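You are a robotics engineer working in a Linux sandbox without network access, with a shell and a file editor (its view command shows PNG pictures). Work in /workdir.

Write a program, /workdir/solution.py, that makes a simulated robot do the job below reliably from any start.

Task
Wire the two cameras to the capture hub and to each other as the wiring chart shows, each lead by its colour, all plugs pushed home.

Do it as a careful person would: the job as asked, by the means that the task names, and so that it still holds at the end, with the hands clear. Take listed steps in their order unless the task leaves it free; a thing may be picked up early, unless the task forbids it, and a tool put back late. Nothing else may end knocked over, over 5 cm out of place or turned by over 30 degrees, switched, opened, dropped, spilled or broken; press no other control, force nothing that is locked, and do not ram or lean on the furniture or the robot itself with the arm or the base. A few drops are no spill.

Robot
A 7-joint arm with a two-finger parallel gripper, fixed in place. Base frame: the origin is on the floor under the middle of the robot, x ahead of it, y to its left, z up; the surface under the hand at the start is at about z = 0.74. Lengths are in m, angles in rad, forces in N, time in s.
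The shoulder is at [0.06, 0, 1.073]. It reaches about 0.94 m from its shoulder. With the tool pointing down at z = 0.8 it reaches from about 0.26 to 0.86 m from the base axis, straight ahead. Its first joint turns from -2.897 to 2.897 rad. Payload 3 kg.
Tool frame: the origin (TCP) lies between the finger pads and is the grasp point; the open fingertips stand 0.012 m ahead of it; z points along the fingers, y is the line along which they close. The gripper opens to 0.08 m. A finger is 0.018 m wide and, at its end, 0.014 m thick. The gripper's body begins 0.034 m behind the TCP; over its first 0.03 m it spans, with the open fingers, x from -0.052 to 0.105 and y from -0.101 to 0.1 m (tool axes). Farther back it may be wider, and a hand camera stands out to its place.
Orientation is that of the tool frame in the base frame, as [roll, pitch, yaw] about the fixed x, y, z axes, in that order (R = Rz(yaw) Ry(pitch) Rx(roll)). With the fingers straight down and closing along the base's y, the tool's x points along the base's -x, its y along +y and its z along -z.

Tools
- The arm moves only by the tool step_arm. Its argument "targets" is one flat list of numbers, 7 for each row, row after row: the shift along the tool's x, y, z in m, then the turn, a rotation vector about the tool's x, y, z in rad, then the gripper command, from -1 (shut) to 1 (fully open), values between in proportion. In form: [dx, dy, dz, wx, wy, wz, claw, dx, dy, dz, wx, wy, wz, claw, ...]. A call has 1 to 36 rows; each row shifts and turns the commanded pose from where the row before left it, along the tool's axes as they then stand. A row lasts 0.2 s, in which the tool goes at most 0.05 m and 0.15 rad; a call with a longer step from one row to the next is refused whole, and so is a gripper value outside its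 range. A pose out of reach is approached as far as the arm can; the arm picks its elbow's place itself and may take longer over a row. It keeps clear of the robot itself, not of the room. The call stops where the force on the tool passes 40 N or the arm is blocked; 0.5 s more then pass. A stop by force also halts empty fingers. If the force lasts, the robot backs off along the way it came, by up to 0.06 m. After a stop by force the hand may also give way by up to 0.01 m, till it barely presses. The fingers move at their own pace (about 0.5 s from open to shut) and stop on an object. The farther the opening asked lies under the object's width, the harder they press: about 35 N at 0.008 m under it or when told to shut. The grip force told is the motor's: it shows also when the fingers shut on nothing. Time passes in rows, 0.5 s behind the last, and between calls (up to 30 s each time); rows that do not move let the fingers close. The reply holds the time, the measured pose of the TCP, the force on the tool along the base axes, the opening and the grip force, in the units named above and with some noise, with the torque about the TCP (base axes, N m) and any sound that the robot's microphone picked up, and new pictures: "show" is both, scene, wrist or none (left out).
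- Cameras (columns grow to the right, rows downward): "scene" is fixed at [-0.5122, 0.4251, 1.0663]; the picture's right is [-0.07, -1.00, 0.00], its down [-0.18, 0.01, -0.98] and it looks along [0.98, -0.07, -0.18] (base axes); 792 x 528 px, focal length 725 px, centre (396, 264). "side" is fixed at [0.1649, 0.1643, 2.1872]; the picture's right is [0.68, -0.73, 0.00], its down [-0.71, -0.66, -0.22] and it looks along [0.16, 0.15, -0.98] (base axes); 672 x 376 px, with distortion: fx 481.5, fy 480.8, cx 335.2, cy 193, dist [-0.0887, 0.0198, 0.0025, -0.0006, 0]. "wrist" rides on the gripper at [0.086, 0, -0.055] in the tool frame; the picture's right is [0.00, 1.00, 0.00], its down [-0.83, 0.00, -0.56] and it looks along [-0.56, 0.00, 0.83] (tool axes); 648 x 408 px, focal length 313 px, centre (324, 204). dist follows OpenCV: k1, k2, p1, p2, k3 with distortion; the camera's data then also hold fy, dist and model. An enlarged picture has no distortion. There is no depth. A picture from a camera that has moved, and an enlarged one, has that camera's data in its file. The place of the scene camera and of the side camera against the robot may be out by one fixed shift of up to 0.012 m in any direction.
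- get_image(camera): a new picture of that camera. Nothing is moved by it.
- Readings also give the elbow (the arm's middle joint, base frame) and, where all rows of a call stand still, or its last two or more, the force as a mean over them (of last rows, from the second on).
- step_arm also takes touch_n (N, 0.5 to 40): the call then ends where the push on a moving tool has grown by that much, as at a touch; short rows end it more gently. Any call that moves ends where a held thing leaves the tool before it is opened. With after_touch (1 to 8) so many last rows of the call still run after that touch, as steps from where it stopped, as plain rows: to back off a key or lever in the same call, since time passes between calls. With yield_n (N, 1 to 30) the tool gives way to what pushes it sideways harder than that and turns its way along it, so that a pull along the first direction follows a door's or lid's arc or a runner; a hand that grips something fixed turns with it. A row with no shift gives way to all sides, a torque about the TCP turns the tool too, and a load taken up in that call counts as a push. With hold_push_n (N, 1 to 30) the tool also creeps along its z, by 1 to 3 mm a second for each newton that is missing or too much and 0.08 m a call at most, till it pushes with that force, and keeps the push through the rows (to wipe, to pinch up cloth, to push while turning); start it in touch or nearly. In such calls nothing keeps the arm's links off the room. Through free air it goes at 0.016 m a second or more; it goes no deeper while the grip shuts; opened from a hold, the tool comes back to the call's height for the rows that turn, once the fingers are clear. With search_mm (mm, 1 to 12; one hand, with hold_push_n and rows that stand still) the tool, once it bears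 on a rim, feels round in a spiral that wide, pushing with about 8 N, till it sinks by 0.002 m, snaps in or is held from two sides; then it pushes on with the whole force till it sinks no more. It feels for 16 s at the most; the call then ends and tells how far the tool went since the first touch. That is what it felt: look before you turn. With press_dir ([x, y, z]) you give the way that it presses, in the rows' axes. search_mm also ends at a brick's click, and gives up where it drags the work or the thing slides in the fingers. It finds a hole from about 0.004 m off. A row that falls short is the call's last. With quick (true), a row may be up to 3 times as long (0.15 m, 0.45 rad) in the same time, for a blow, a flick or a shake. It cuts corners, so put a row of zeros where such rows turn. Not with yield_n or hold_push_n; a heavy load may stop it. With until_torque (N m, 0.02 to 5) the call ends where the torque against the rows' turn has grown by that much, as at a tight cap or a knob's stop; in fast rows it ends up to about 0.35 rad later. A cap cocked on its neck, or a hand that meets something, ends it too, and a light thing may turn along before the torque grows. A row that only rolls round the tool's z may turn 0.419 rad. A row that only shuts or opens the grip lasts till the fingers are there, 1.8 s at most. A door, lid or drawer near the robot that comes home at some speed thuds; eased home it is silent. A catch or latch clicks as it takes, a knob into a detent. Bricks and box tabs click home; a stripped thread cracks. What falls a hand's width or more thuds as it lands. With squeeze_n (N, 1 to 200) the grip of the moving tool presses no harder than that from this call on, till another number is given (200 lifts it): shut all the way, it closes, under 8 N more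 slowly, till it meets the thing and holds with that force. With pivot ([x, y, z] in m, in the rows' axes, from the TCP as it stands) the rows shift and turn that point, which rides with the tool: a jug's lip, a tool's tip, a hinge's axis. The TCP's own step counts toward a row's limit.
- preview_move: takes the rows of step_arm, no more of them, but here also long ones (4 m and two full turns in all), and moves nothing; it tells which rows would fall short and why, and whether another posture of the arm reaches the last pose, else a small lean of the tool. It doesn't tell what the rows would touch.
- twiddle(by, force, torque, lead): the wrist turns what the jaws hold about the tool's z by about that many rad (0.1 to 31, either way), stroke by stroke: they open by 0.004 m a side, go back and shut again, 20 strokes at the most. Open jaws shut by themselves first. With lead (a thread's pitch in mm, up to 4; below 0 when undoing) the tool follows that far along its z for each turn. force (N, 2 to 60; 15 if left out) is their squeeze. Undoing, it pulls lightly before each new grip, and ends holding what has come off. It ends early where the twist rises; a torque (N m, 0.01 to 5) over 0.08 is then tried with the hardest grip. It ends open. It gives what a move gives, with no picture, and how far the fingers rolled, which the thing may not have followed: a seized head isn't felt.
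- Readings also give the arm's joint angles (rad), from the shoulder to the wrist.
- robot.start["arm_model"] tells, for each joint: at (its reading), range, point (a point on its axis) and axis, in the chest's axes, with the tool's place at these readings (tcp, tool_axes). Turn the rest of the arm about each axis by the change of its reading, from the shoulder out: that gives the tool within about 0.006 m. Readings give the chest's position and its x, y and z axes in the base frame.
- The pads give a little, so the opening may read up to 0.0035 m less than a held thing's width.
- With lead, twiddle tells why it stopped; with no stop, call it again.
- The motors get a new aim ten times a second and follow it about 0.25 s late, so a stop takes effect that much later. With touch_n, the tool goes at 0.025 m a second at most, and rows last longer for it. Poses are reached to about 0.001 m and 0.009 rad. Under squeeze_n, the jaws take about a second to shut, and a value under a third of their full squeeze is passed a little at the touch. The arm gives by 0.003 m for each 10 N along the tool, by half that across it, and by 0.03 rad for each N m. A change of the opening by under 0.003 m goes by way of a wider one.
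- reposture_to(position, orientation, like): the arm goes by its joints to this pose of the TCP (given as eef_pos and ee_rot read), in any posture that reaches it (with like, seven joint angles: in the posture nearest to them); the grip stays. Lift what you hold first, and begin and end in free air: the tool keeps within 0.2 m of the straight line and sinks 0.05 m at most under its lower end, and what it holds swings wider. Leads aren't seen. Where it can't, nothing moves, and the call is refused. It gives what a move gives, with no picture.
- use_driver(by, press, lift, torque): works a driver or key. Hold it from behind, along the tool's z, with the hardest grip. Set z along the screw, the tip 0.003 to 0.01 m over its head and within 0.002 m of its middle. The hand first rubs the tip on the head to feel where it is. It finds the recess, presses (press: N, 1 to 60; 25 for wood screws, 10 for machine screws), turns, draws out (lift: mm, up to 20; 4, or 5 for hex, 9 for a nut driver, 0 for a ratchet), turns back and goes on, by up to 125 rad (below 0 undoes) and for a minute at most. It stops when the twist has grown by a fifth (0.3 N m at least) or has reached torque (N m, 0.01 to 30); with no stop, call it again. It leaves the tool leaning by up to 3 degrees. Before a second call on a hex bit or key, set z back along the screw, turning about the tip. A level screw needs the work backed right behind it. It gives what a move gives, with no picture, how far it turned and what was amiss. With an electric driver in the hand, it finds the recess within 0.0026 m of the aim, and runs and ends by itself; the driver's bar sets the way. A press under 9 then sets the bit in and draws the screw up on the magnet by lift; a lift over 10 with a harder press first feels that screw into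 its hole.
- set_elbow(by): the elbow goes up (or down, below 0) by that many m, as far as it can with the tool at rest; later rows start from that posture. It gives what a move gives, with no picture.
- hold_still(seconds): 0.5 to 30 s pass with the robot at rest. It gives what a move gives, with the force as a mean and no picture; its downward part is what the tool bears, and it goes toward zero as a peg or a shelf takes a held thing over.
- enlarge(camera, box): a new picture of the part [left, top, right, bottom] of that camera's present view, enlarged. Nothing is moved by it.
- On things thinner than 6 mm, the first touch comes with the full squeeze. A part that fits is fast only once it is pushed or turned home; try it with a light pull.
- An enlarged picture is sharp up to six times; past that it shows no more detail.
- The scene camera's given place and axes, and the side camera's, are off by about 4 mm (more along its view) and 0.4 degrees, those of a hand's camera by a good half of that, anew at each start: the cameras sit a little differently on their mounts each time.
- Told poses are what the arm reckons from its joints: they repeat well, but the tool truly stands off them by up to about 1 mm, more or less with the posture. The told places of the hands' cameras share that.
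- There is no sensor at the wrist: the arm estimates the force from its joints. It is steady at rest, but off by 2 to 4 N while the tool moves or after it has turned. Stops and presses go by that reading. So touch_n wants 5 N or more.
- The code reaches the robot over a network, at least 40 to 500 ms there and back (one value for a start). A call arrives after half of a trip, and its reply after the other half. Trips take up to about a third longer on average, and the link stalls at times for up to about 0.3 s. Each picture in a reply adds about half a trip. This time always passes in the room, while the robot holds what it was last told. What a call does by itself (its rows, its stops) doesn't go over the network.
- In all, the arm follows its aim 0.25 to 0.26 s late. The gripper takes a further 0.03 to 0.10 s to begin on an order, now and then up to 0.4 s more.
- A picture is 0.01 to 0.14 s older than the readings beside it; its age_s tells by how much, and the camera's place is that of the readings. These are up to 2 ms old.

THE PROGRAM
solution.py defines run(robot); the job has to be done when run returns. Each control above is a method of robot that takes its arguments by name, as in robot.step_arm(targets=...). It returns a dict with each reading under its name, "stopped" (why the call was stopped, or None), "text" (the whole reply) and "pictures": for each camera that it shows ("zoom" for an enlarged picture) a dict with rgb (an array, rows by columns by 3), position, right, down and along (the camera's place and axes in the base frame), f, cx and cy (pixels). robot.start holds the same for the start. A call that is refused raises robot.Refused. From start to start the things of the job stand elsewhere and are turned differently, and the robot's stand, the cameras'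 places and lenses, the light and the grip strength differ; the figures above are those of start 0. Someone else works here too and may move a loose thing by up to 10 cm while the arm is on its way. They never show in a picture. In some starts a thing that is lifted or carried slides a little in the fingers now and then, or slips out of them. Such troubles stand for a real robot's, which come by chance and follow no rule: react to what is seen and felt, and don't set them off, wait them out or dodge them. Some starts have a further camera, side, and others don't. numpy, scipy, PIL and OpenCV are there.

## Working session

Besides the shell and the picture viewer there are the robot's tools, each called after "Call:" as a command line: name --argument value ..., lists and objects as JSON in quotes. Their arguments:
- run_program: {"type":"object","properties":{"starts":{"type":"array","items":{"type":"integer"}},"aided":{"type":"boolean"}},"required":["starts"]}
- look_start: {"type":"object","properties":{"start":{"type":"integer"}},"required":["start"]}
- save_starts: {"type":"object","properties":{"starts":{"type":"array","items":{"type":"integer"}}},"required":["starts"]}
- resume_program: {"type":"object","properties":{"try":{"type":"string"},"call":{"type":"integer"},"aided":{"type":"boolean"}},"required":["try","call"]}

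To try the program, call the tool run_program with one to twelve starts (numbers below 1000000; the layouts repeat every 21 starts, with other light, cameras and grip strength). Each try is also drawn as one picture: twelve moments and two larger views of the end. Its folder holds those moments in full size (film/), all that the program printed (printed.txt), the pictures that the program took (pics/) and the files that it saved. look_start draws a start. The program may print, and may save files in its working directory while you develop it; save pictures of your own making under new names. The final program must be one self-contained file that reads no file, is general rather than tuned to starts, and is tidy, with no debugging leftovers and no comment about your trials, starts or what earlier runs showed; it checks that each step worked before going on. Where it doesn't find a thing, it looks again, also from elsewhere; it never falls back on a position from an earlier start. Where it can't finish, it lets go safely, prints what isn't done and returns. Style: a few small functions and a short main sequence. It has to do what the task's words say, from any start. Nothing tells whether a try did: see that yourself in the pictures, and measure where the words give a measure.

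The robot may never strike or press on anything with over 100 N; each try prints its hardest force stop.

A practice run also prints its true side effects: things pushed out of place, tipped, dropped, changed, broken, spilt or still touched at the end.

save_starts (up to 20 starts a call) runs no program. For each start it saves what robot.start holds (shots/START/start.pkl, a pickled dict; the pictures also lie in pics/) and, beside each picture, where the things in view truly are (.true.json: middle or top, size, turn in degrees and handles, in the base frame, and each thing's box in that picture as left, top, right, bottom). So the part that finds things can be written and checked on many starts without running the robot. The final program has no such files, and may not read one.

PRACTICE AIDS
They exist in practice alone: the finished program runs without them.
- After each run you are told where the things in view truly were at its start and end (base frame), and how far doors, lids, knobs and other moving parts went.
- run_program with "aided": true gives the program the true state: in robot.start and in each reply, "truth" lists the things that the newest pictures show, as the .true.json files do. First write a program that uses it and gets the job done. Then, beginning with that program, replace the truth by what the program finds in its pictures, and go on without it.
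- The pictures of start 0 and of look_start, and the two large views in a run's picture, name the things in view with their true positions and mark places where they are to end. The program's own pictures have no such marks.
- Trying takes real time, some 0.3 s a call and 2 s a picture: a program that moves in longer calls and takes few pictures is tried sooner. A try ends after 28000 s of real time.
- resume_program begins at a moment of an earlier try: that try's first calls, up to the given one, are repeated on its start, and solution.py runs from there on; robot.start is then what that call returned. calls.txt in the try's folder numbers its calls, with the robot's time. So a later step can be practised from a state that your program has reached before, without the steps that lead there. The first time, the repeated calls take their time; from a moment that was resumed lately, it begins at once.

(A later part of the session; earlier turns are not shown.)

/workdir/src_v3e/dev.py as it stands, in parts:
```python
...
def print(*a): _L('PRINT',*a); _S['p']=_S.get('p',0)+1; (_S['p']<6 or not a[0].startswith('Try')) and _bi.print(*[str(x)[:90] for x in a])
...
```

View /workdir/runs/033_start262/film.png

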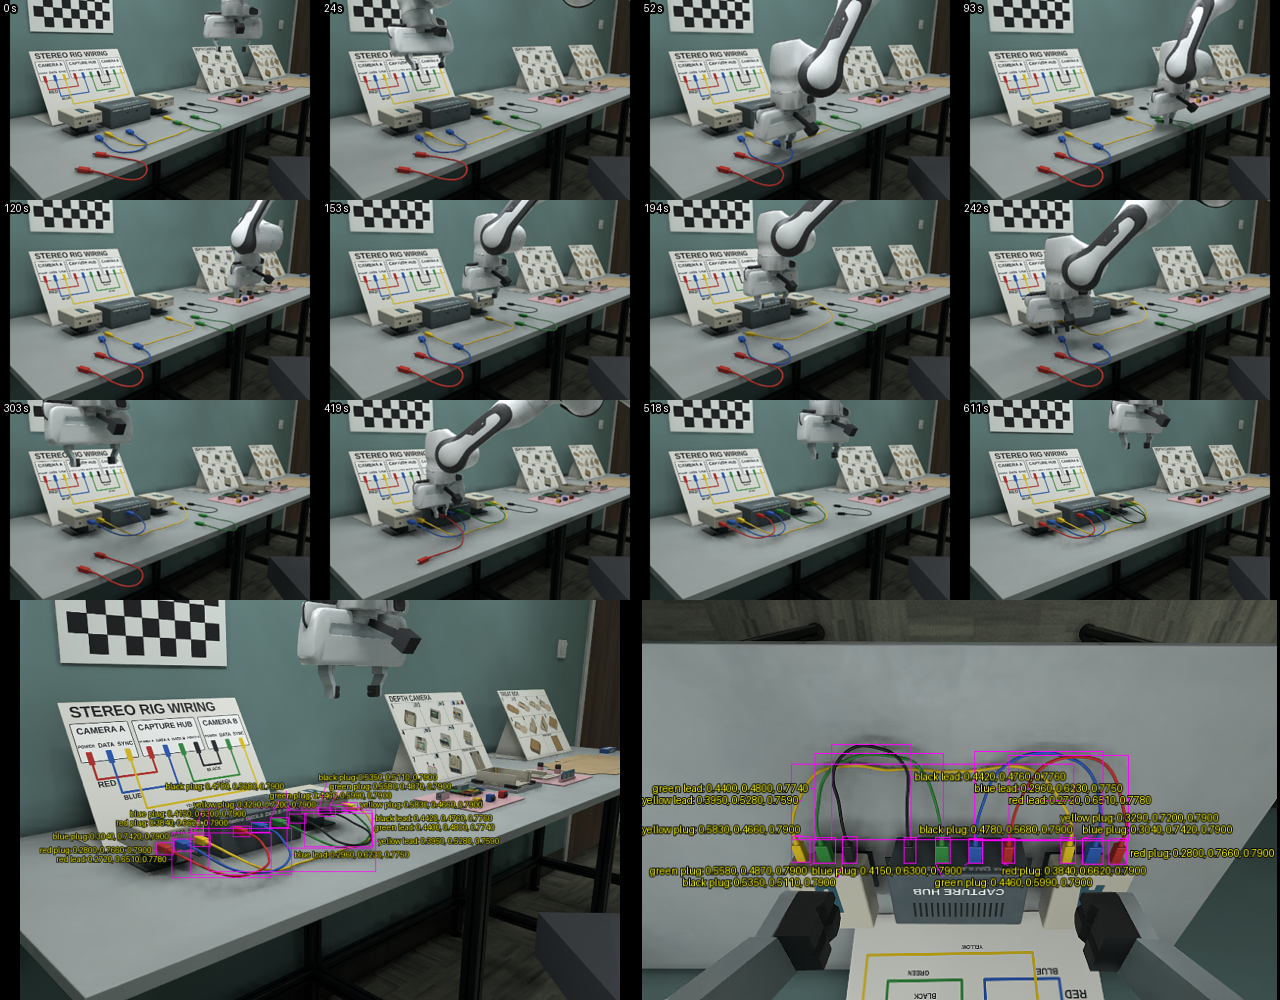

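Call:
run_program --starts '[264,265,266,267,268,269,270,271,272,273,274,275]'

```text
start 264: the program ran to its end; ended at 551 s after 319 calls; force stops 0; side effects: none; picture: runs/034_start264/film.png
truly, at the start (base frame, m): red lead middle [0.183, 0.596, 0.742]; red plug middle [0.156, 0.696, 0.746], turned -11.0 degrees; red plug middle [0.246, 0.678, 0.746], turned -11.0 degrees; blue lead middle [0.344, 0.606, 0.743]; blue plug middle [0.345, 0.716, 0.746], turned -30.0 degrees; blue plug middle [0.44, 0.66, 0.746], turned -30.0 degrees; yellow lead middle [0.373, 0.467, 0.743]; yellow plug middle [0.348, 0.646, 0.746], turned -42.0 degrees; yellow plug middle [0.553, 0.46, 0.746], turned -42.0 degrees; green lead middle [0.5, 0.262, 0.741]; green plug middle [0.498, 0.372, 0.746], turned -29.0 degrees; green plug middle [0.595, 0.319, 0.746], turned -29.0 degrees; black lead middle [0.74, 0.168, 0.743]; black plug middle [0.801, 0.251, 0.746], turned -63.0 degrees; black plug middle [0.843, 0.169, 0.746], turned -63.0 degrees
truly, at the end (base frame, m): red lead middle [0.414, 0.581, 0.775]; red plug middle [0.422, 0.695, 0.79], turned -45.0 degrees; red plug middle [0.526, 0.591, 0.79], turned -45.0 degrees; blue lead middle [0.439, 0.551, 0.772]; blue plug middle [0.445, 0.671, 0.79], turned -44.0 degrees; blue plug middle [0.557, 0.56, 0.79], turned -45.0 degrees; yellow lead middle [0.536, 0.458, 0.759]; yellow plug middle [0.47, 0.649, 0.79], turned -44.0 degrees; yellow plug middle [0.725, 0.395, 0.79], turned -44.0 degrees; green lead middle [0.581, 0.409, 0.774]; green plug middle [0.588, 0.528, 0.79], turned -45.0 degrees; green plug middle [0.7, 0.416, 0.79], turned -44.0 degrees; black lead middle [0.583, 0.404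, 0.778]; black plug middle [0.619, 0.497, 0.791], turned -45.0 degrees; black plug middle [0.676, 0.44, 0.791], turned -45.0 degrees
All ten plugs are home.

start 265: the program ran to its end; ended at 678 s after 435 calls; force stops 0; side effects: none; picture: runs/034_start265/film.png
truly, at the start (base frame, m): red lead middle [0.264, 0.658, 0.743]; red plug middle [0.235, 0.757, 0.746], turned -10.0 degrees; red plug middle [0.326, 0.74, 0.746], turned -10.0 degrees; blue lead middle [0.272, 0.407, 0.743]; blue plug middle [0.298, 0.514, 0.746], turned -44.0 degrees; blue plug middle [0.378, 0.438, 0.746], turned -44.0 degrees; yellow lead middle [0.397, 0.393, 0.743]; yellow plug middle [0.4, 0.573, 0.746], turned -51.0 degrees; yellow plug middle [0.573, 0.358, 0.746], turned -51.0 degrees; green lead middle [0.567, 0.193, 0.743]; green plug middle [0.585, 0.301, 0.746], turned -40.0 degrees; green plug middle [0.669, 0.231, 0.746], turned -39.0 degrees; black lead middle [0.714, 0.073, 0.743]; black plug middle [0.732, 0.174, 0.746], turned -37.0 degrees; black plug middle [0.806, 0.119, 0.746], turned -37.0 degrees
truly, at the end (base frame, m): red lead middle [0.342, 0.511, 0.776]; red plug middle [0.351, 0.624, 0.79], turned -45.0 degrees; red plug middle [0.455, 0.52, 0.79], turned -45.0 degrees; blue lead middle [0.368, 0.48, 0.773]; blue plug middle [0.375, 0.6, 0.79], turned -43.0 degrees; blue plug middle [0.486, 0.489, 0.79], turned -45.0 degrees; yellow lead middle [0.465, 0.387, 0.759]; yellow plug middle [0.4, 0.579, 0.79], turned -44.0 degrees; yellow plug middle [0.654, 0.324, 0.79], turned -44.0 degrees; green lead middle [0.511, 0.338, 0.773]; green plug middle [0.517, 0.458, 0.79], turned -45.0 degrees; green plug middle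 [0.629, 0.345, 0.79], turned -43.0 degrees; black lead middle [0.513, 0.334, 0.776]; black plug middle [0.548, 0.427, 0.79], turned -45.0 degrees; black plug middle [0.606, 0.37, 0.79], turned -45.0 degrees
All ten plugs are home.

start 266: the program ran to its end; ended at 586 s after 377 calls; force stops 0; side effects: none; picture: runs/034_start266/film.png
truly, at the start (base frame, m): red lead middle [0.195, 0.702, 0.743]; red plug middle [0.186, 0.805, 0.746], turned -21.0 degrees; red plug middle [0.272, 0.771, 0.746], turned -21.0 degrees; blue lead middle [0.169, 0.447, 0.742]; blue plug middle [0.2, 0.559, 0.746], turned -42.0 degrees; blue plug middle [0.275, 0.466, 0.747], turned -47.0 degrees; yellow lead middle [0.273, 0.409, 0.743]; yellow plug middle [0.303, 0.586, 0.746], turned -59.0 degrees; yellow plug middle [0.443, 0.348, 0.746], turned -59.0 degrees; green lead middle [0.451, 0.308, 0.743]; green plug middle [0.505, 0.403, 0.746], turned -59.0 degrees; green plug middle [0.561, 0.309, 0.746], turned -59.0 degrees; black lead middle [0.629, 0.234, 0.743]; black plug middle [0.712, 0.294, 0.746], turned -81.0 degrees; black plug middle [0.727, 0.204, 0.746], turned -81.0 degrees
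truly, at the end (base frame, m): red lead middle [0.272, 0.58, 0.776]; red plug middle [0.28, 0.695, 0.79], turned -45.0 degrees; red plug middle [0.384, 0.591, 0.79], turned -45.0 degrees; blue lead middle [0.298, 0.551, 0.773]; blue plug middle [0.304, 0.671, 0.79], turned -43.0 degrees; blue plug middle [0.415, 0.56, 0.79], turned -45.0 degrees; yellow lead middle [0.395, 0.458, 0.758]; yellow plug middle [0.329, 0.649, 0.79], turned -44.0 degrees; yellow plug middle [0.583, 0.395, 0.79], turned -45.0 degrees; green lead middle [0.44, 0.41, 0.772]; green plug middle [0.446, 0.529, 0.79], turned -45.0 degrees; green plug middle [0.559, 0.416, 0.79], turned -44.0 degrees; black lead middle [0.443, 0.405, 0.774]; black plug middle [0.478, 0.498, 0.79], turned -45.0 degrees; black plug middle [0.535, 0.44, 0.79], turned -45.0 degrees
All ten plugs are home.

start 267: the program ran to its end; ended at 534 s after 348 calls; force stops 0; side effects: none; picture: runs/034_start267/film.png
truly, at the start (base frame, m): red lead middle [0.074, 0.611, 0.743]; red plug middle [0.13, 0.697, 0.746], turned -59.0 degrees; red plug middle [0.177, 0.618, 0.746], turned -59.0 degrees; blue lead middle [0.245, 0.492, 0.743]; blue plug middle [0.298, 0.588, 0.746], turned -59.0 degrees; blue plug middle [0.355, 0.494, 0.746], turned -59.0 degrees; yellow lead middle [0.467, 0.27, 0.743]; yellow plug middle [0.435, 0.447, 0.746], turned -40.0 degrees; yellow plug middle [0.647, 0.271, 0.746], turned -40.0 degrees; green lead middle [0.491, 0.15, 0.742]; green plug middle [0.528, 0.253, 0.746], turned -50.0 degrees; green plug middle [0.599, 0.169, 0.746], turned -50.0 degrees; black lead middle [0.655, 0.066, 0.743]; black plug middle [0.684, 0.165, 0.746], turned -43.0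 degrees; black plug middle [0.752, 0.102, 0.746], turned -42.0 degrees
truly, at the end (base frame, m): red lead middle [0.343, 0.51, 0.776]; red plug middle [0.351, 0.624, 0.79], turned -45.0 degrees; red plug middle [0.455, 0.52, 0.79], turned -45.0 degrees; blue lead middle [0.368, 0.48, 0.773]; blue plug middle [0.375, 0.6, 0.79], turned -44.0 degrees; blue plug middle [0.486, 0.489, 0.79], turned -45.0 degrees; yellow lead middle [0.464, 0.39, 0.758]; yellow plug middle [0.4, 0.579, 0.79], turned -44.0 degrees; yellow plug middle [0.654, 0.324, 0.79], turned -44.0 degrees; green lead middle [0.51, 0.339, 0.774]; green plug middle [0.517, 0.458, 0.79], turned -45.0 degrees; green plug middle [0.629, 0.346, 0.79], turned -45.0 degrees; black lead middle [0.512, 0.334, 0.777]; black plug middle [0.548, 0.427, 0.79], turned -45.0 degrees; black plug middle [0.606, 0.37, 0.791], turned -45.0 degrees
All ten plugs are home.

start 268: the program ran to its end; ended at 525 s after 348 calls; force stops 0; side effects: none; picture: runs/034_start268/film.png
truly, at the start (base frame, m): red lead middle [0.101, 0.636, 0.744]; red plug middle [0.138, 0.733, 0.746], turned -48.0 degrees; red plug middle [0.2, 0.664, 0.746], turned -47.0 degrees; blue lead middle [0.186, 0.618, 0.743]; blue plug middle [0.187, 0.728, 0.746], turned -31.0 degrees; blue plug middle [0.282, 0.672, 0.746], turned -31.0 degrees; yellow lead middle [0.373, 0.448, 0.743]; yellow plug middle [0.31, 0.616, 0.746], turned -30.0 degrees; yellow plug middle [0.55, 0.48, 0.746], turned -30.0 degrees; green lead middle [0.583, 0.27, 0.743]; green plug middle [0.551, 0.375, 0.746], turned -13.0 degrees; green plug middle [0.658, 0.35, 0.746], turned -13.0 degrees; black lead middle [0.727,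 0.265, 0.743]; black plug middle [0.783, 0.352, 0.746], turned -60.0 degrees; black plug middle [0.83, 0.272, 0.746], turned -60.0 degrees
truly, at the end (base frame, m): red lead middle [0.308, 0.616, 0.775]; red plug middle [0.316, 0.73, 0.79], turned -45.0 degrees; red plug middle [0.42, 0.626, 0.79], turned -45.0 degrees; blue lead middle [0.333, 0.587, 0.772]; blue plug middle [0.339, 0.706, 0.79], turned -43.0 degrees; blue plug middle [0.451, 0.595, 0.79], turned -45.0 degrees; yellow lead middle [0.43, 0.493, 0.759]; yellow plug middle [0.364, 0.685, 0.79], turned -44.0 degrees; yellow plug middle [0.619, 0.43, 0.79], turned -44.0 degrees; green lead middle [0.475, 0.445, 0.773]; green plug middle [0.482, 0.564, 0.79], turned -45.0 degrees; green plug middle [0.594, 0.452, 0.79], turned -44.0 degrees; black lead middle [0.477, 0.44, 0.775]; black plug middle [0.513, 0.533, 0.79], turned -45.0 degrees; black plug middle [0.57, 0.476, 0.79], turned -45.0 degrees
All ten plugs are home.

start 269: the program ran to its end; ended at 524 s after 319 calls; force stops 0; side effects: none; picture: runs/034_start269/film.png
truly, at the start (base frame, m): red lead middle [0.201, 0.55, 0.743]; red plug middle [0.21, 0.653, 0.746], turned -31.0 degrees; red plug middle [0.289, 0.605, 0.746], turned -31.0 degrees; blue lead middle [0.256, 0.671, 0.749]; blue plug middle [0.326, 0.752, 0.746], turned -68.0 degrees; blue plug middle [0.367, 0.65, 0.746], turned -68.0 degrees; yellow lead middle [0.403, 0.332, 0.742]; yellow plug middle [0.349, 0.504, 0.746], turned -33.0 degrees; yellow plug middle [0.581, 0.355, 0.746], turned -33.0 degrees; green lead middle [0.729, 0.214, 0.743]; green plug middle [0.722, 0.323, 0.746], turned -26.0 degrees; green plug middle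 [0.821, 0.275, 0.746], turned -26.0 degrees; black lead middle [0.676, 0.047, 0.743]; black plug middle [0.654, 0.147, 0.746], turned -14.0 degrees; black plug middle [0.743, 0.125, 0.746], turned -14.0 degrees
truly, at the end (base frame, m): red lead middle [0.378, 0.545, 0.776]; red plug middle [0.387, 0.66, 0.79], turned -45.0 degrees; red plug middle [0.491, 0.556, 0.79], turned -45.0 degrees; blue lead middle [0.4, 0.519, 0.776]; blue plug middle [0.41, 0.636, 0.79], turned -44.0 degrees; blue plug middle [0.522, 0.524, 0.79], turned -45.0 degrees; yellow lead middle [0.5, 0.422, 0.76]; yellow plug middle [0.435, 0.614, 0.79], turned -44.0 degrees; yellow plug middle [0.689, 0.36, 0.79], turned -44.0 degrees; green lead middle [0.546, 0.375, 0.772]; green plug middle [0.553, 0.493, 0.79], turned -45.0 degrees; green plug middle [0.664, 0.381, 0.79], turned -45.0 degrees; black lead middle [0.548, 0.37, 0.774]; black plug middle [0.584, 0.462, 0.79], turned -45.0 degrees; black plug middle [0.641, 0.405, 0.79], turned -45.0 degrees
All ten plugs are home.

start 270: the program ran to its end; ended at 545 s after 319 calls; force stops 0; side effects: none; picture: runs/034_start270/film.png
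truly, at the start (base frame, m): red lead middle [-0.029, 0.568, 0.74]; red plug middle [0.033, 0.65, 0.746], turned -63.0 degrees; red plug middle [0.075, 0.568, 0.746], turned -63.0 degrees; blue lead middle [0.139, 0.662, 0.743]; blue plug middle [0.196, 0.756, 0.746], turned -61.0 degrees; blue plug middle [0.249, 0.66, 0.746], turned -61.0 degrees; yellow lead middle [0.305, 0.313, 0.743]; yellow plug middle [0.25, 0.484, 0.746], turned -32.0 degrees; yellow plug middle [0.483, 0.336, 0.746], turned -32.0 degrees; green lead middle [0.555, 0.188, 0.743]; green plug middle [0.54, 0.28, 0.746], turned -10.0 degrees; green plug middle [0.648, 0.261, 0.746], turned -10.0 degrees; black lead middle [0.531, 0.033, 0.742]; black plug middle [0.549, 0.134, 0.746], turned -36.0 degrees; black plug middle [0.623, 0.079, 0.746], turned -36.0 degrees; wiring chart middle [0.555, 0.723, 0.873], turned -42.0 degrees
truly, at the end (base frame, m): red lead middle [0.272, 0.51, 0.775]; red plug middle [0.281, 0.624, 0.79], turned -45.0 degrees; red plug middle [0.384, 0.52, 0.79], turned -45.0 degrees; blue lead middle [0.298, 0.481, 0.772]; blue plug middle [0.304, 0.6, 0.79], turned -43.0 degrees; blue plug middle [0.416, 0.489, 0.79], turned -45.0 degrees; yellow lead middle [0.395, 0.387, 0.76]; yellow plug middle [0.329, 0.579, 0.79], turned -44.0 degrees; yellow plug middle [0.583, 0.324, 0.79], turned -44.0 degrees; green lead middle [0.432, 0.355, 0.772]; green plug middle [0.446, 0.458, 0.79], turned -45.0 degrees; green plug middle [0.558, 0.346, 0.79], turned -44.0 degrees; black lead middle [0.441, 0.335, 0.775]; black plug middle [0.478, 0.427, 0.79], turned -45.0 degrees; black plug middle [0.535, 0.37, 0.79], turned -45.0 degrees
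All ten plugs are home.

start 271: the program ran to its end; ended at 755 s after 406 calls; force stops 0; side effects: none; picture: runs/034_start271/film.png
truly, at the start (base frame, m): red lead middle [0.069, 0.477, 0.741]; red plug middle [0.104, 0.574, 0.746], turned -47.0 degrees; red plug middle [0.169, 0.506, 0.746], turned -46.0 degrees; blue lead middle [0.185, 0.553, 0.743]; blue plug middle [0.232, 0.668, 0.746], turned -70.0 degrees; blue plug middle [0.268, 0.564, 0.746], turned -71.0 degrees; yellow lead middle [0.284, 0.325, 0.743]; yellow plug middle [0.361, 0.491, 0.746], turned -74.0 degrees; yellow plug middle [0.428, 0.222, 0.746], turned -74.0 degrees; green lead middle [0.413, 0.203, 0.743]; green plug middle [0.423, 0.312, 0.746], turned -35.0 degrees; green plug middle [0.513, 0.248, 0.746], turned -35.0 degrees; black lead middle [0.635, 0.153, 0.743]; black plug middle [0.7, 0.233, 0.746], turned -65.0 degrees; black plug middle [0.738, 0.15, 0.746], turned -65.0 degrees; wiring chart middle [0.607, 0.661, 0.873], turned -48.0 degrees
truly, at the end (base frame, m): red lead middle [0.305, 0.477, 0.776]; red plug middle [0.316, 0.589, 0.79], turned -45.0 degrees; red plug middle [0.42, 0.485, 0.79], turned -45.0 degrees; blue lead middle [0.356, 0.436, 0.772]; blue plug middle [0.339, 0.565, 0.79], turned -45.0 degrees; blue plug middle [0.451, 0.454, 0.79], turned -45.0 degrees; yellow lead middle [0.43, 0.352, 0.759]; yellow plug middle [0.364, 0.543, 0.79], turned -43.0 degrees; yellow plug middle [0.619, 0.289, 0.79], turned -45.0 degrees; green lead middle [0.475, 0.304, 0.774]; green plug middle [0.482, 0.422, 0.79], turned -45.0 degrees; green plug middle [0.594, 0.31, 0.79], turned -45.0 degrees; black lead middle [0.477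, 0.299, 0.777]; black plug middle [0.513, 0.391, 0.791], turned -45.0 degrees; black plug middle [0.57, 0.334, 0.79], turned -45.0 degrees
All ten plugs are home.

start 272: the program ran to its end; ended at 902 s after 577 calls; force stops 0; side effects: none; picture: runs/034_start272/film.png
truly, at the start (base frame, m): red lead middle [0.076, 0.522, 0.743]; red plug middle [0.103, 0.622, 0.746], turned -41.0 degrees; red plug middle [0.172, 0.561, 0.746], turned -41.0 degrees; blue lead middle [0.221, 0.413, 0.745]; blue plug middle [0.252, 0.518, 0.746], turned -47.0 degrees; blue plug middle [0.329, 0.438, 0.746], turned -47.0 degrees; yellow lead middle [0.242, 0.475, 0.743]; yellow plug middle [0.251, 0.654, 0.746], turned -53.0 degrees; yellow plug middle [0.416, 0.434, 0.746], turned -53.0 degrees; green lead middle [0.502, 0.256, 0.743]; green plug middle [0.549, 0.355, 0.746], turned -56.0 degrees; green plug middle [0.611, 0.264, 0.746], turned -56.0 degrees; black lead middle [0.646, 0.083, 0.743]; black plug middle [0.68, 0.18, 0.746], turned -46.0 degrees; black plug middle [0.744, 0.114, 0.746], turned -46.0 degrees
truly, at the end (base frame, m): red lead middle [0.273, 0.516, 0.766]; red plug middle [0.279, 0.625, 0.79], turned -48.0 degrees; red plug middle [0.384, 0.519, 0.791], turned -45.0 degrees; blue lead middle [0.33, 0.493, 0.83]; blue plug middle [0.304, 0.601, 0.79], turned -45.0 degrees; blue plug middle [0.415, 0.489, 0.79], turned -45.0 degrees; yellow lead middle [0.396, 0.388, 0.757]; yellow plug middle [0.329, 0.579, 0.79], turned -43.0 degrees; yellow plug middle [0.583, 0.324, 0.79], turned -45.0 degrees; green lead middle [0.44, 0.339, 0.772]; green plug middle [0.447, 0.458, 0.79], turned -44.0 degrees; green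 plug middle [0.558, 0.346, 0.79], turned -44.0 degrees; black lead middle [0.442, 0.335, 0.773]; black plug middle [0.478, 0.427, 0.79], turned -45.0 degrees; black plug middle [0.535, 0.37, 0.789], turned -45.0 degrees
All ten plugs are home.

start 273: the program ran to its end; ended at 783 s after 478 calls; force stops 0; side effects: none; picture: runs/034_start273/film.png
truly, at the start (base frame, m): red lead middle [0.238, 0.6, 0.743]; red plug middle [0.223, 0.702, 0.746], turned -18.0 degrees; red plug middle [0.311, 0.674, 0.746], turned -18.0 degrees; blue lead middle [0.212, 0.508, 0.744]; blue plug middle [0.238, 0.613, 0.746], turned -44.0 degrees; blue plug middle [0.319, 0.538, 0.746], turned -46.0 degrees; yellow lead middle [0.309, 0.4, 0.743]; yellow plug middle [0.306, 0.579, 0.746], turned -50.0 degrees; yellow plug middle [0.486, 0.37, 0.746], turned -49.0 degrees; green lead middle [0.456, 0.157, 0.743]; green plug middle [0.512, 0.251, 0.746], turned -61.0 degrees; green plug middle [0.565, 0.155, 0.746], turned -61.0 degrees; black lead middle [0.74, 0.068, 0.743]; black plug middle [0.707, 0.166, 0.746], turned -8.0 degrees; black plug middle [0.798, 0.153, 0.746], turned -8.0 degrees
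truly, at the end (base frame, m): red lead middle [0.307, 0.475, 0.775]; red plug middle [0.316, 0.589, 0.79], turned -45.0 degrees; red plug middle [0.42, 0.485, 0.79], turned -45.0 degrees; blue lead middle [0.332, 0.446, 0.77]; blue plug middle [0.339, 0.565, 0.79], turned -43.0 degrees; blue plug middle [0.451, 0.454, 0.79], turned -45.0 degrees; yellow lead middle [0.429, 0.352, 0.758]; yellow plug middle [0.364, 0.543, 0.79], turned -44.0 degrees; yellow plug middle [0.619, 0.289, 0.79], turned -44.0 degrees; green lead middle [0.475, 0.304, 0.773]; green plug middle [0.482, 0.422, 0.79], turned -45.0 degrees; green plug middle [0.594, 0.31, 0.79], turned -44.0 degrees; black lead middle [0.477, 0.299, 0.775]; black plug middle [0.513, 0.392, 0.79], turned -45.0 degrees; black plug middle [0.57, 0.334, 0.79], turned -45.0 degrees
All ten plugs are home.

start 274: the program ran to its end; ended at 666 s after 428 calls; force stops 0; side effects: none; picture: runs/034_start274/film.png
truly, at the start (base frame, m): red lead middle [0.049, 0.715, 0.743]; red plug middle [0.102, 0.803, 0.746], turned -57.0 degrees; red plug middle [0.152, 0.725, 0.746], turned -57.0 degrees; blue lead middle [0.152, 0.601, 0.743]; blue plug middle [0.201, 0.7, 0.746], turned -57.0 degrees; blue plug middle [0.262, 0.608, 0.746], turned -57.0 degrees; yellow lead middle [0.462, 0.381, 0.743]; yellow plug middle [0.411, 0.553, 0.746], turned -34.0 degrees; yellow plug middle [0.641, 0.401, 0.746], turned -33.0 degrees; green lead middle [0.595, 0.303, 0.744]; green plug middle [0.576, 0.411, 0.746], turned -19.0 degrees; green plug middle [0.679, 0.373, 0.746], turned -19.0 degrees; black lead middle [0.614, 0.206, 0.744]; black plug middle [0.676, 0.298, 0.746], turned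 -57.0 degrees; black plug middle [0.713, 0.2, 0.746], turned -63.0 degrees
truly, at the end (base frame, m): red lead middle [0.308, 0.616, 0.776]; red plug middle [0.316, 0.73, 0.79], turned -45.0 degrees; red plug middle [0.42, 0.626, 0.79], turned -45.0 degrees; blue lead middle [0.333, 0.587, 0.773]; blue plug middle [0.339, 0.706, 0.79], turned -44.0 degrees; blue plug middle [0.451, 0.595, 0.79], turned -45.0 degrees; yellow lead middle [0.429, 0.494, 0.759]; yellow plug middle [0.364, 0.685, 0.79], turned -44.0 degrees; yellow plug middle [0.619, 0.43, 0.79], turned -44.0 degrees; green lead middle [0.477, 0.444, 0.773]; green plug middle [0.482, 0.564, 0.79], turned -45.0 degrees; green plug middle [0.594, 0.452, 0.79], turned -44.0 degrees; black lead middle [0.477, 0.44, 0.775]; black plug middle [0.513, 0.533, 0.79], turned -45.0 degrees; black plug middle [0.57, 0.476, 0.79], turned -45.0 degrees
All ten plugs are home.

start 275: the program ran to its end; ended at 681 s after 377 calls; force stops 0; side effects: none; picture: runs/034_start275/film.png
truly, at the start (base frame, m): red lead middle [-0.023, 0.637, 0.741]; red plug middle [0.021, 0.73, 0.746], turned -51.0 degrees; red plug middle [0.078, 0.658, 0.746], turned -51.0 degrees; blue lead middle [0.229, 0.593, 0.743]; blue plug middle [0.252, 0.701, 0.746], turned -42.0 degrees; blue plug middle [0.334, 0.627, 0.746], turned -42.0 degrees; yellow lead middle [0.323, 0.409, 0.743]; yellow plug middle [0.273, 0.582, 0.746], turned -34.0 degrees; yellow plug middle [0.501, 0.427, 0.746], turned -34.0 degrees; green lead middle [0.387, 0.272, 0.743]; green plug middle [0.401, 0.38, 0.746], turned -37.0 degrees; green plug middle [0.488, 0.313, 0.746], turned -37.0 degrees; black lead middle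 [0.68, 0.25, 0.743]; black plug middle [0.663, 0.351, 0.746], turned -17.0 degrees; black plug middle [0.751, 0.325, 0.746], turned -17.0 degrees
truly, at the end (base frame, m): red lead middle [0.272, 0.581, 0.777]; red plug middle [0.28, 0.695, 0.79], turned -45.0 degrees; red plug middle [0.384, 0.591, 0.79], turned -45.0 degrees; blue lead middle [0.296, 0.553, 0.774]; blue plug middle [0.304, 0.671, 0.79], turned -44.0 degrees; blue plug middle [0.415, 0.56, 0.79], turned -45.0 degrees; yellow lead middle [0.394, 0.457, 0.759]; yellow plug middle [0.329, 0.649, 0.79], turned -44.0 degrees; yellow plug middle [0.583, 0.395, 0.79], turned -44.0 degrees; green lead middle [0.44, 0.41, 0.774]; green plug middle [0.446, 0.529, 0.79], turned -45.0 degrees; green plug middle [0.559, 0.416, 0.79], turned -44.0 degrees; black lead middle [0.442, 0.405, 0.776]; black plug middle [0.478, 0.497, 0.79], turned -45.0 degrees; black plug middle [0.535, 0.44, 0.79], turned -45.0 degrees
All ten plugs are home.
```

View /workdir/runs/034_start272/film.png

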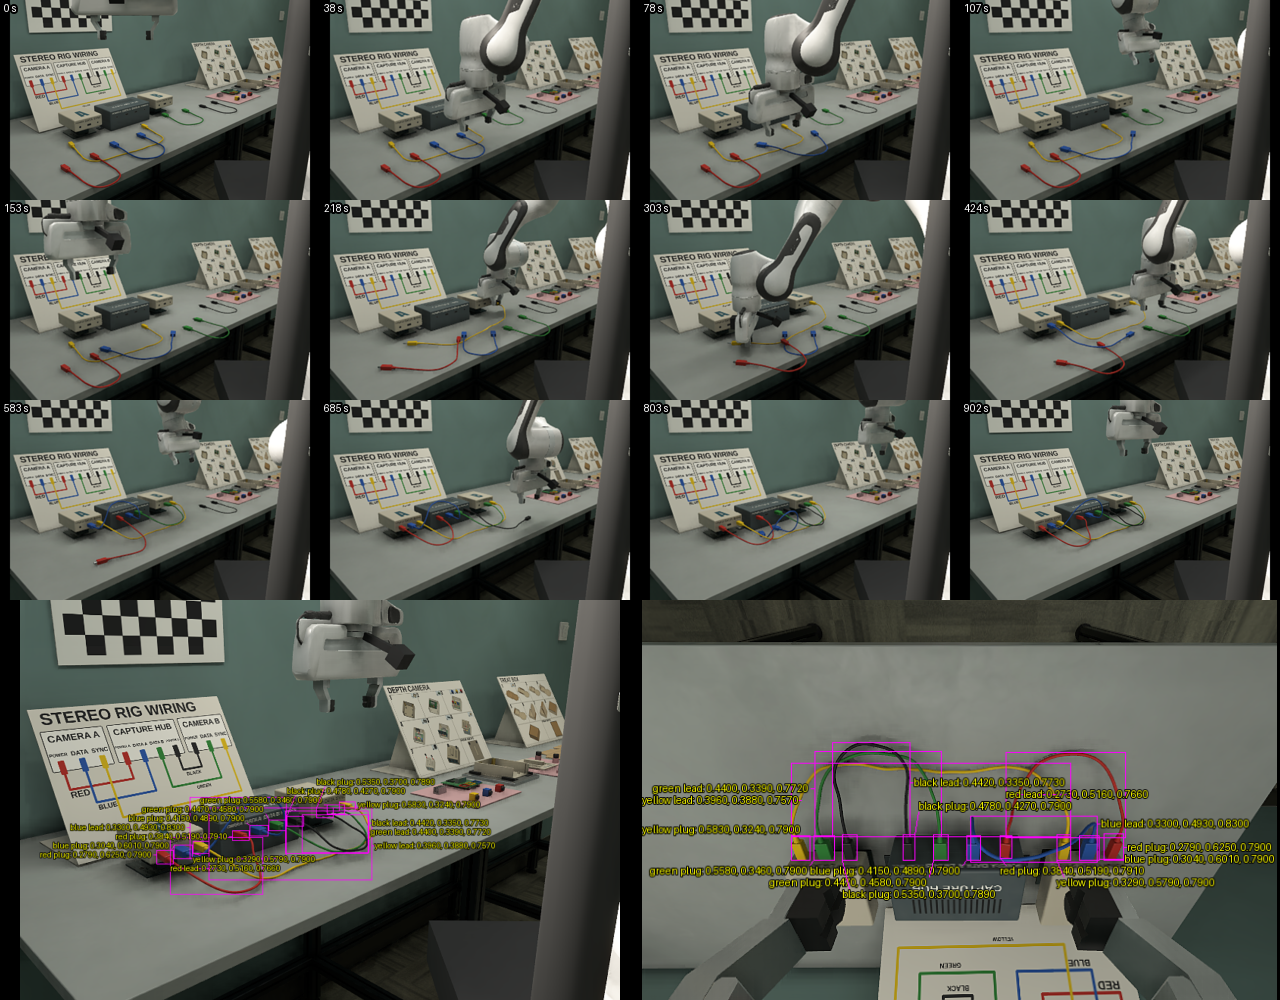

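```bash
cd /workdir; ls runs/034_start272 runs/034_start272/film; ls runs/034_start272/pics | tail -12; tail -30 runs/034_start272/calls.txt | cut -c1-220
```

```text
runs/034_start272:
calls.txt
film
film.png
pics
printed.txt
solution.py

runs/034_start272/film:
00_0s.png
01_38s.png
02_78s.png
03_107s.png
04_153s.png
05_218s.png
06_303s.png
07_424s.png
08_583s.png
09_685s.png
10_803s.png
11_902s.png
607_wrist.json
607_wrist.png
609_wrist.json
609_wrist.png
615_zoom.json
615_zoom.png
625_zoom.json
625_zoom.png
627_zoom.json
627_zoom.png
629_zoom.json
629_zoom.png
548 857.0 s get_image
549 859.0 s step_arm
550 859.2 s get_image
551 863.7 s step_arm
552 863.8 s get_image
553 865.3 s step_arm
554 865.5 s get_image
555 867.1 s step_arm
556 867.3 s get_image
557 869.8 s step_arm
558 872.5 s step_arm
559 874.1 s step_arm
560 875.9 s step_arm
561 877.6 s step_arm
562 877.7 s enlarge
563 879.4 s step_arm
564 880.9 s step_arm
565 884.6 s step_arm
566 886.3 s step_arm
567 887.5 s step_arm
568 889.7 s step_arm
569 891.0 s reposture_to
570 893.4 s step_arm
571 893.5 s enlarge
572 895.4 s step_arm
573 895.5 s enlarge
574 897.4 s step_arm
575 897.5 s enlarge
576 900.7 s step_arm
577 901.7 s step_arm
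```

```bash
cd /workdir; python - <<'E'
import cv2,numpy as np
d='runs/034_start272/pics/'
ims=[cv2.imread(d+f)[::-1,::-1] for f in ('625_zoom.png','627_zoom.png','629_zoom.png')]
f=cv2.imread('runs/034_start272/film/11_902s.png'); print(f.shape,[i.shape for i in ims])
h,w=ims[0].shape[:2]
H,W=f.shape[:2]
c=cv2.resize(f[int(H*.4):int(H*.8),int(W*.12):int(W*.62)],(w,h),interpolation=cv2.INTER_CUBIC)
cv2.imwrite('tmp/a.png',np.vstack([np.hstack(ims[:2]),np.hstack([ims[2],c])]))
E
```

```text
(400, 640, 3) [(408, 648, 3), (408, 648, 3), (408, 648, 3)]
```

View /workdir/tmp/a.png

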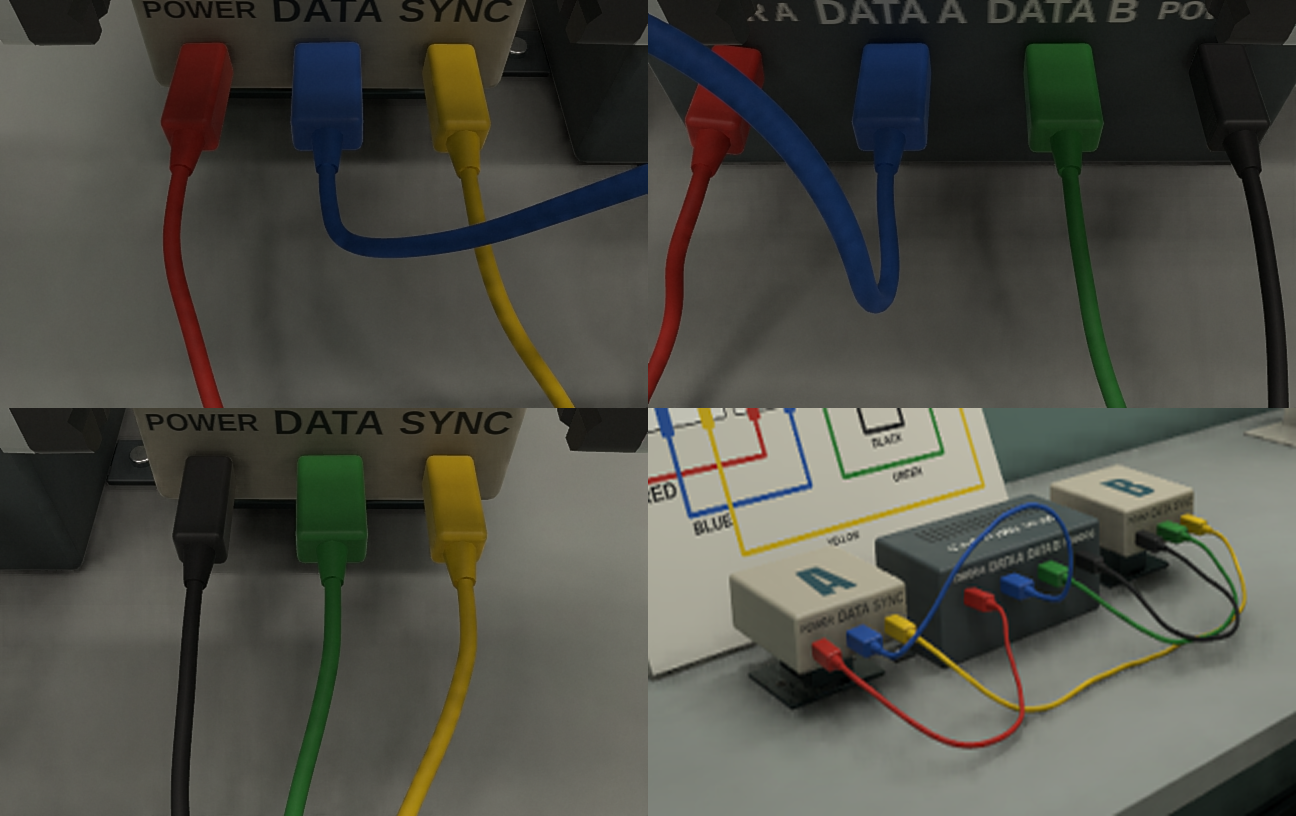

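```bash
cd /workdir; cat runs/034_start*/printed.txt | sort | uniq -c; cmp solution.py runs/034_start275/solution.py && echo "solution.py is the version that ran"
```

```text
     12 All ten plugs are home.
solution.py is the version that ran
```

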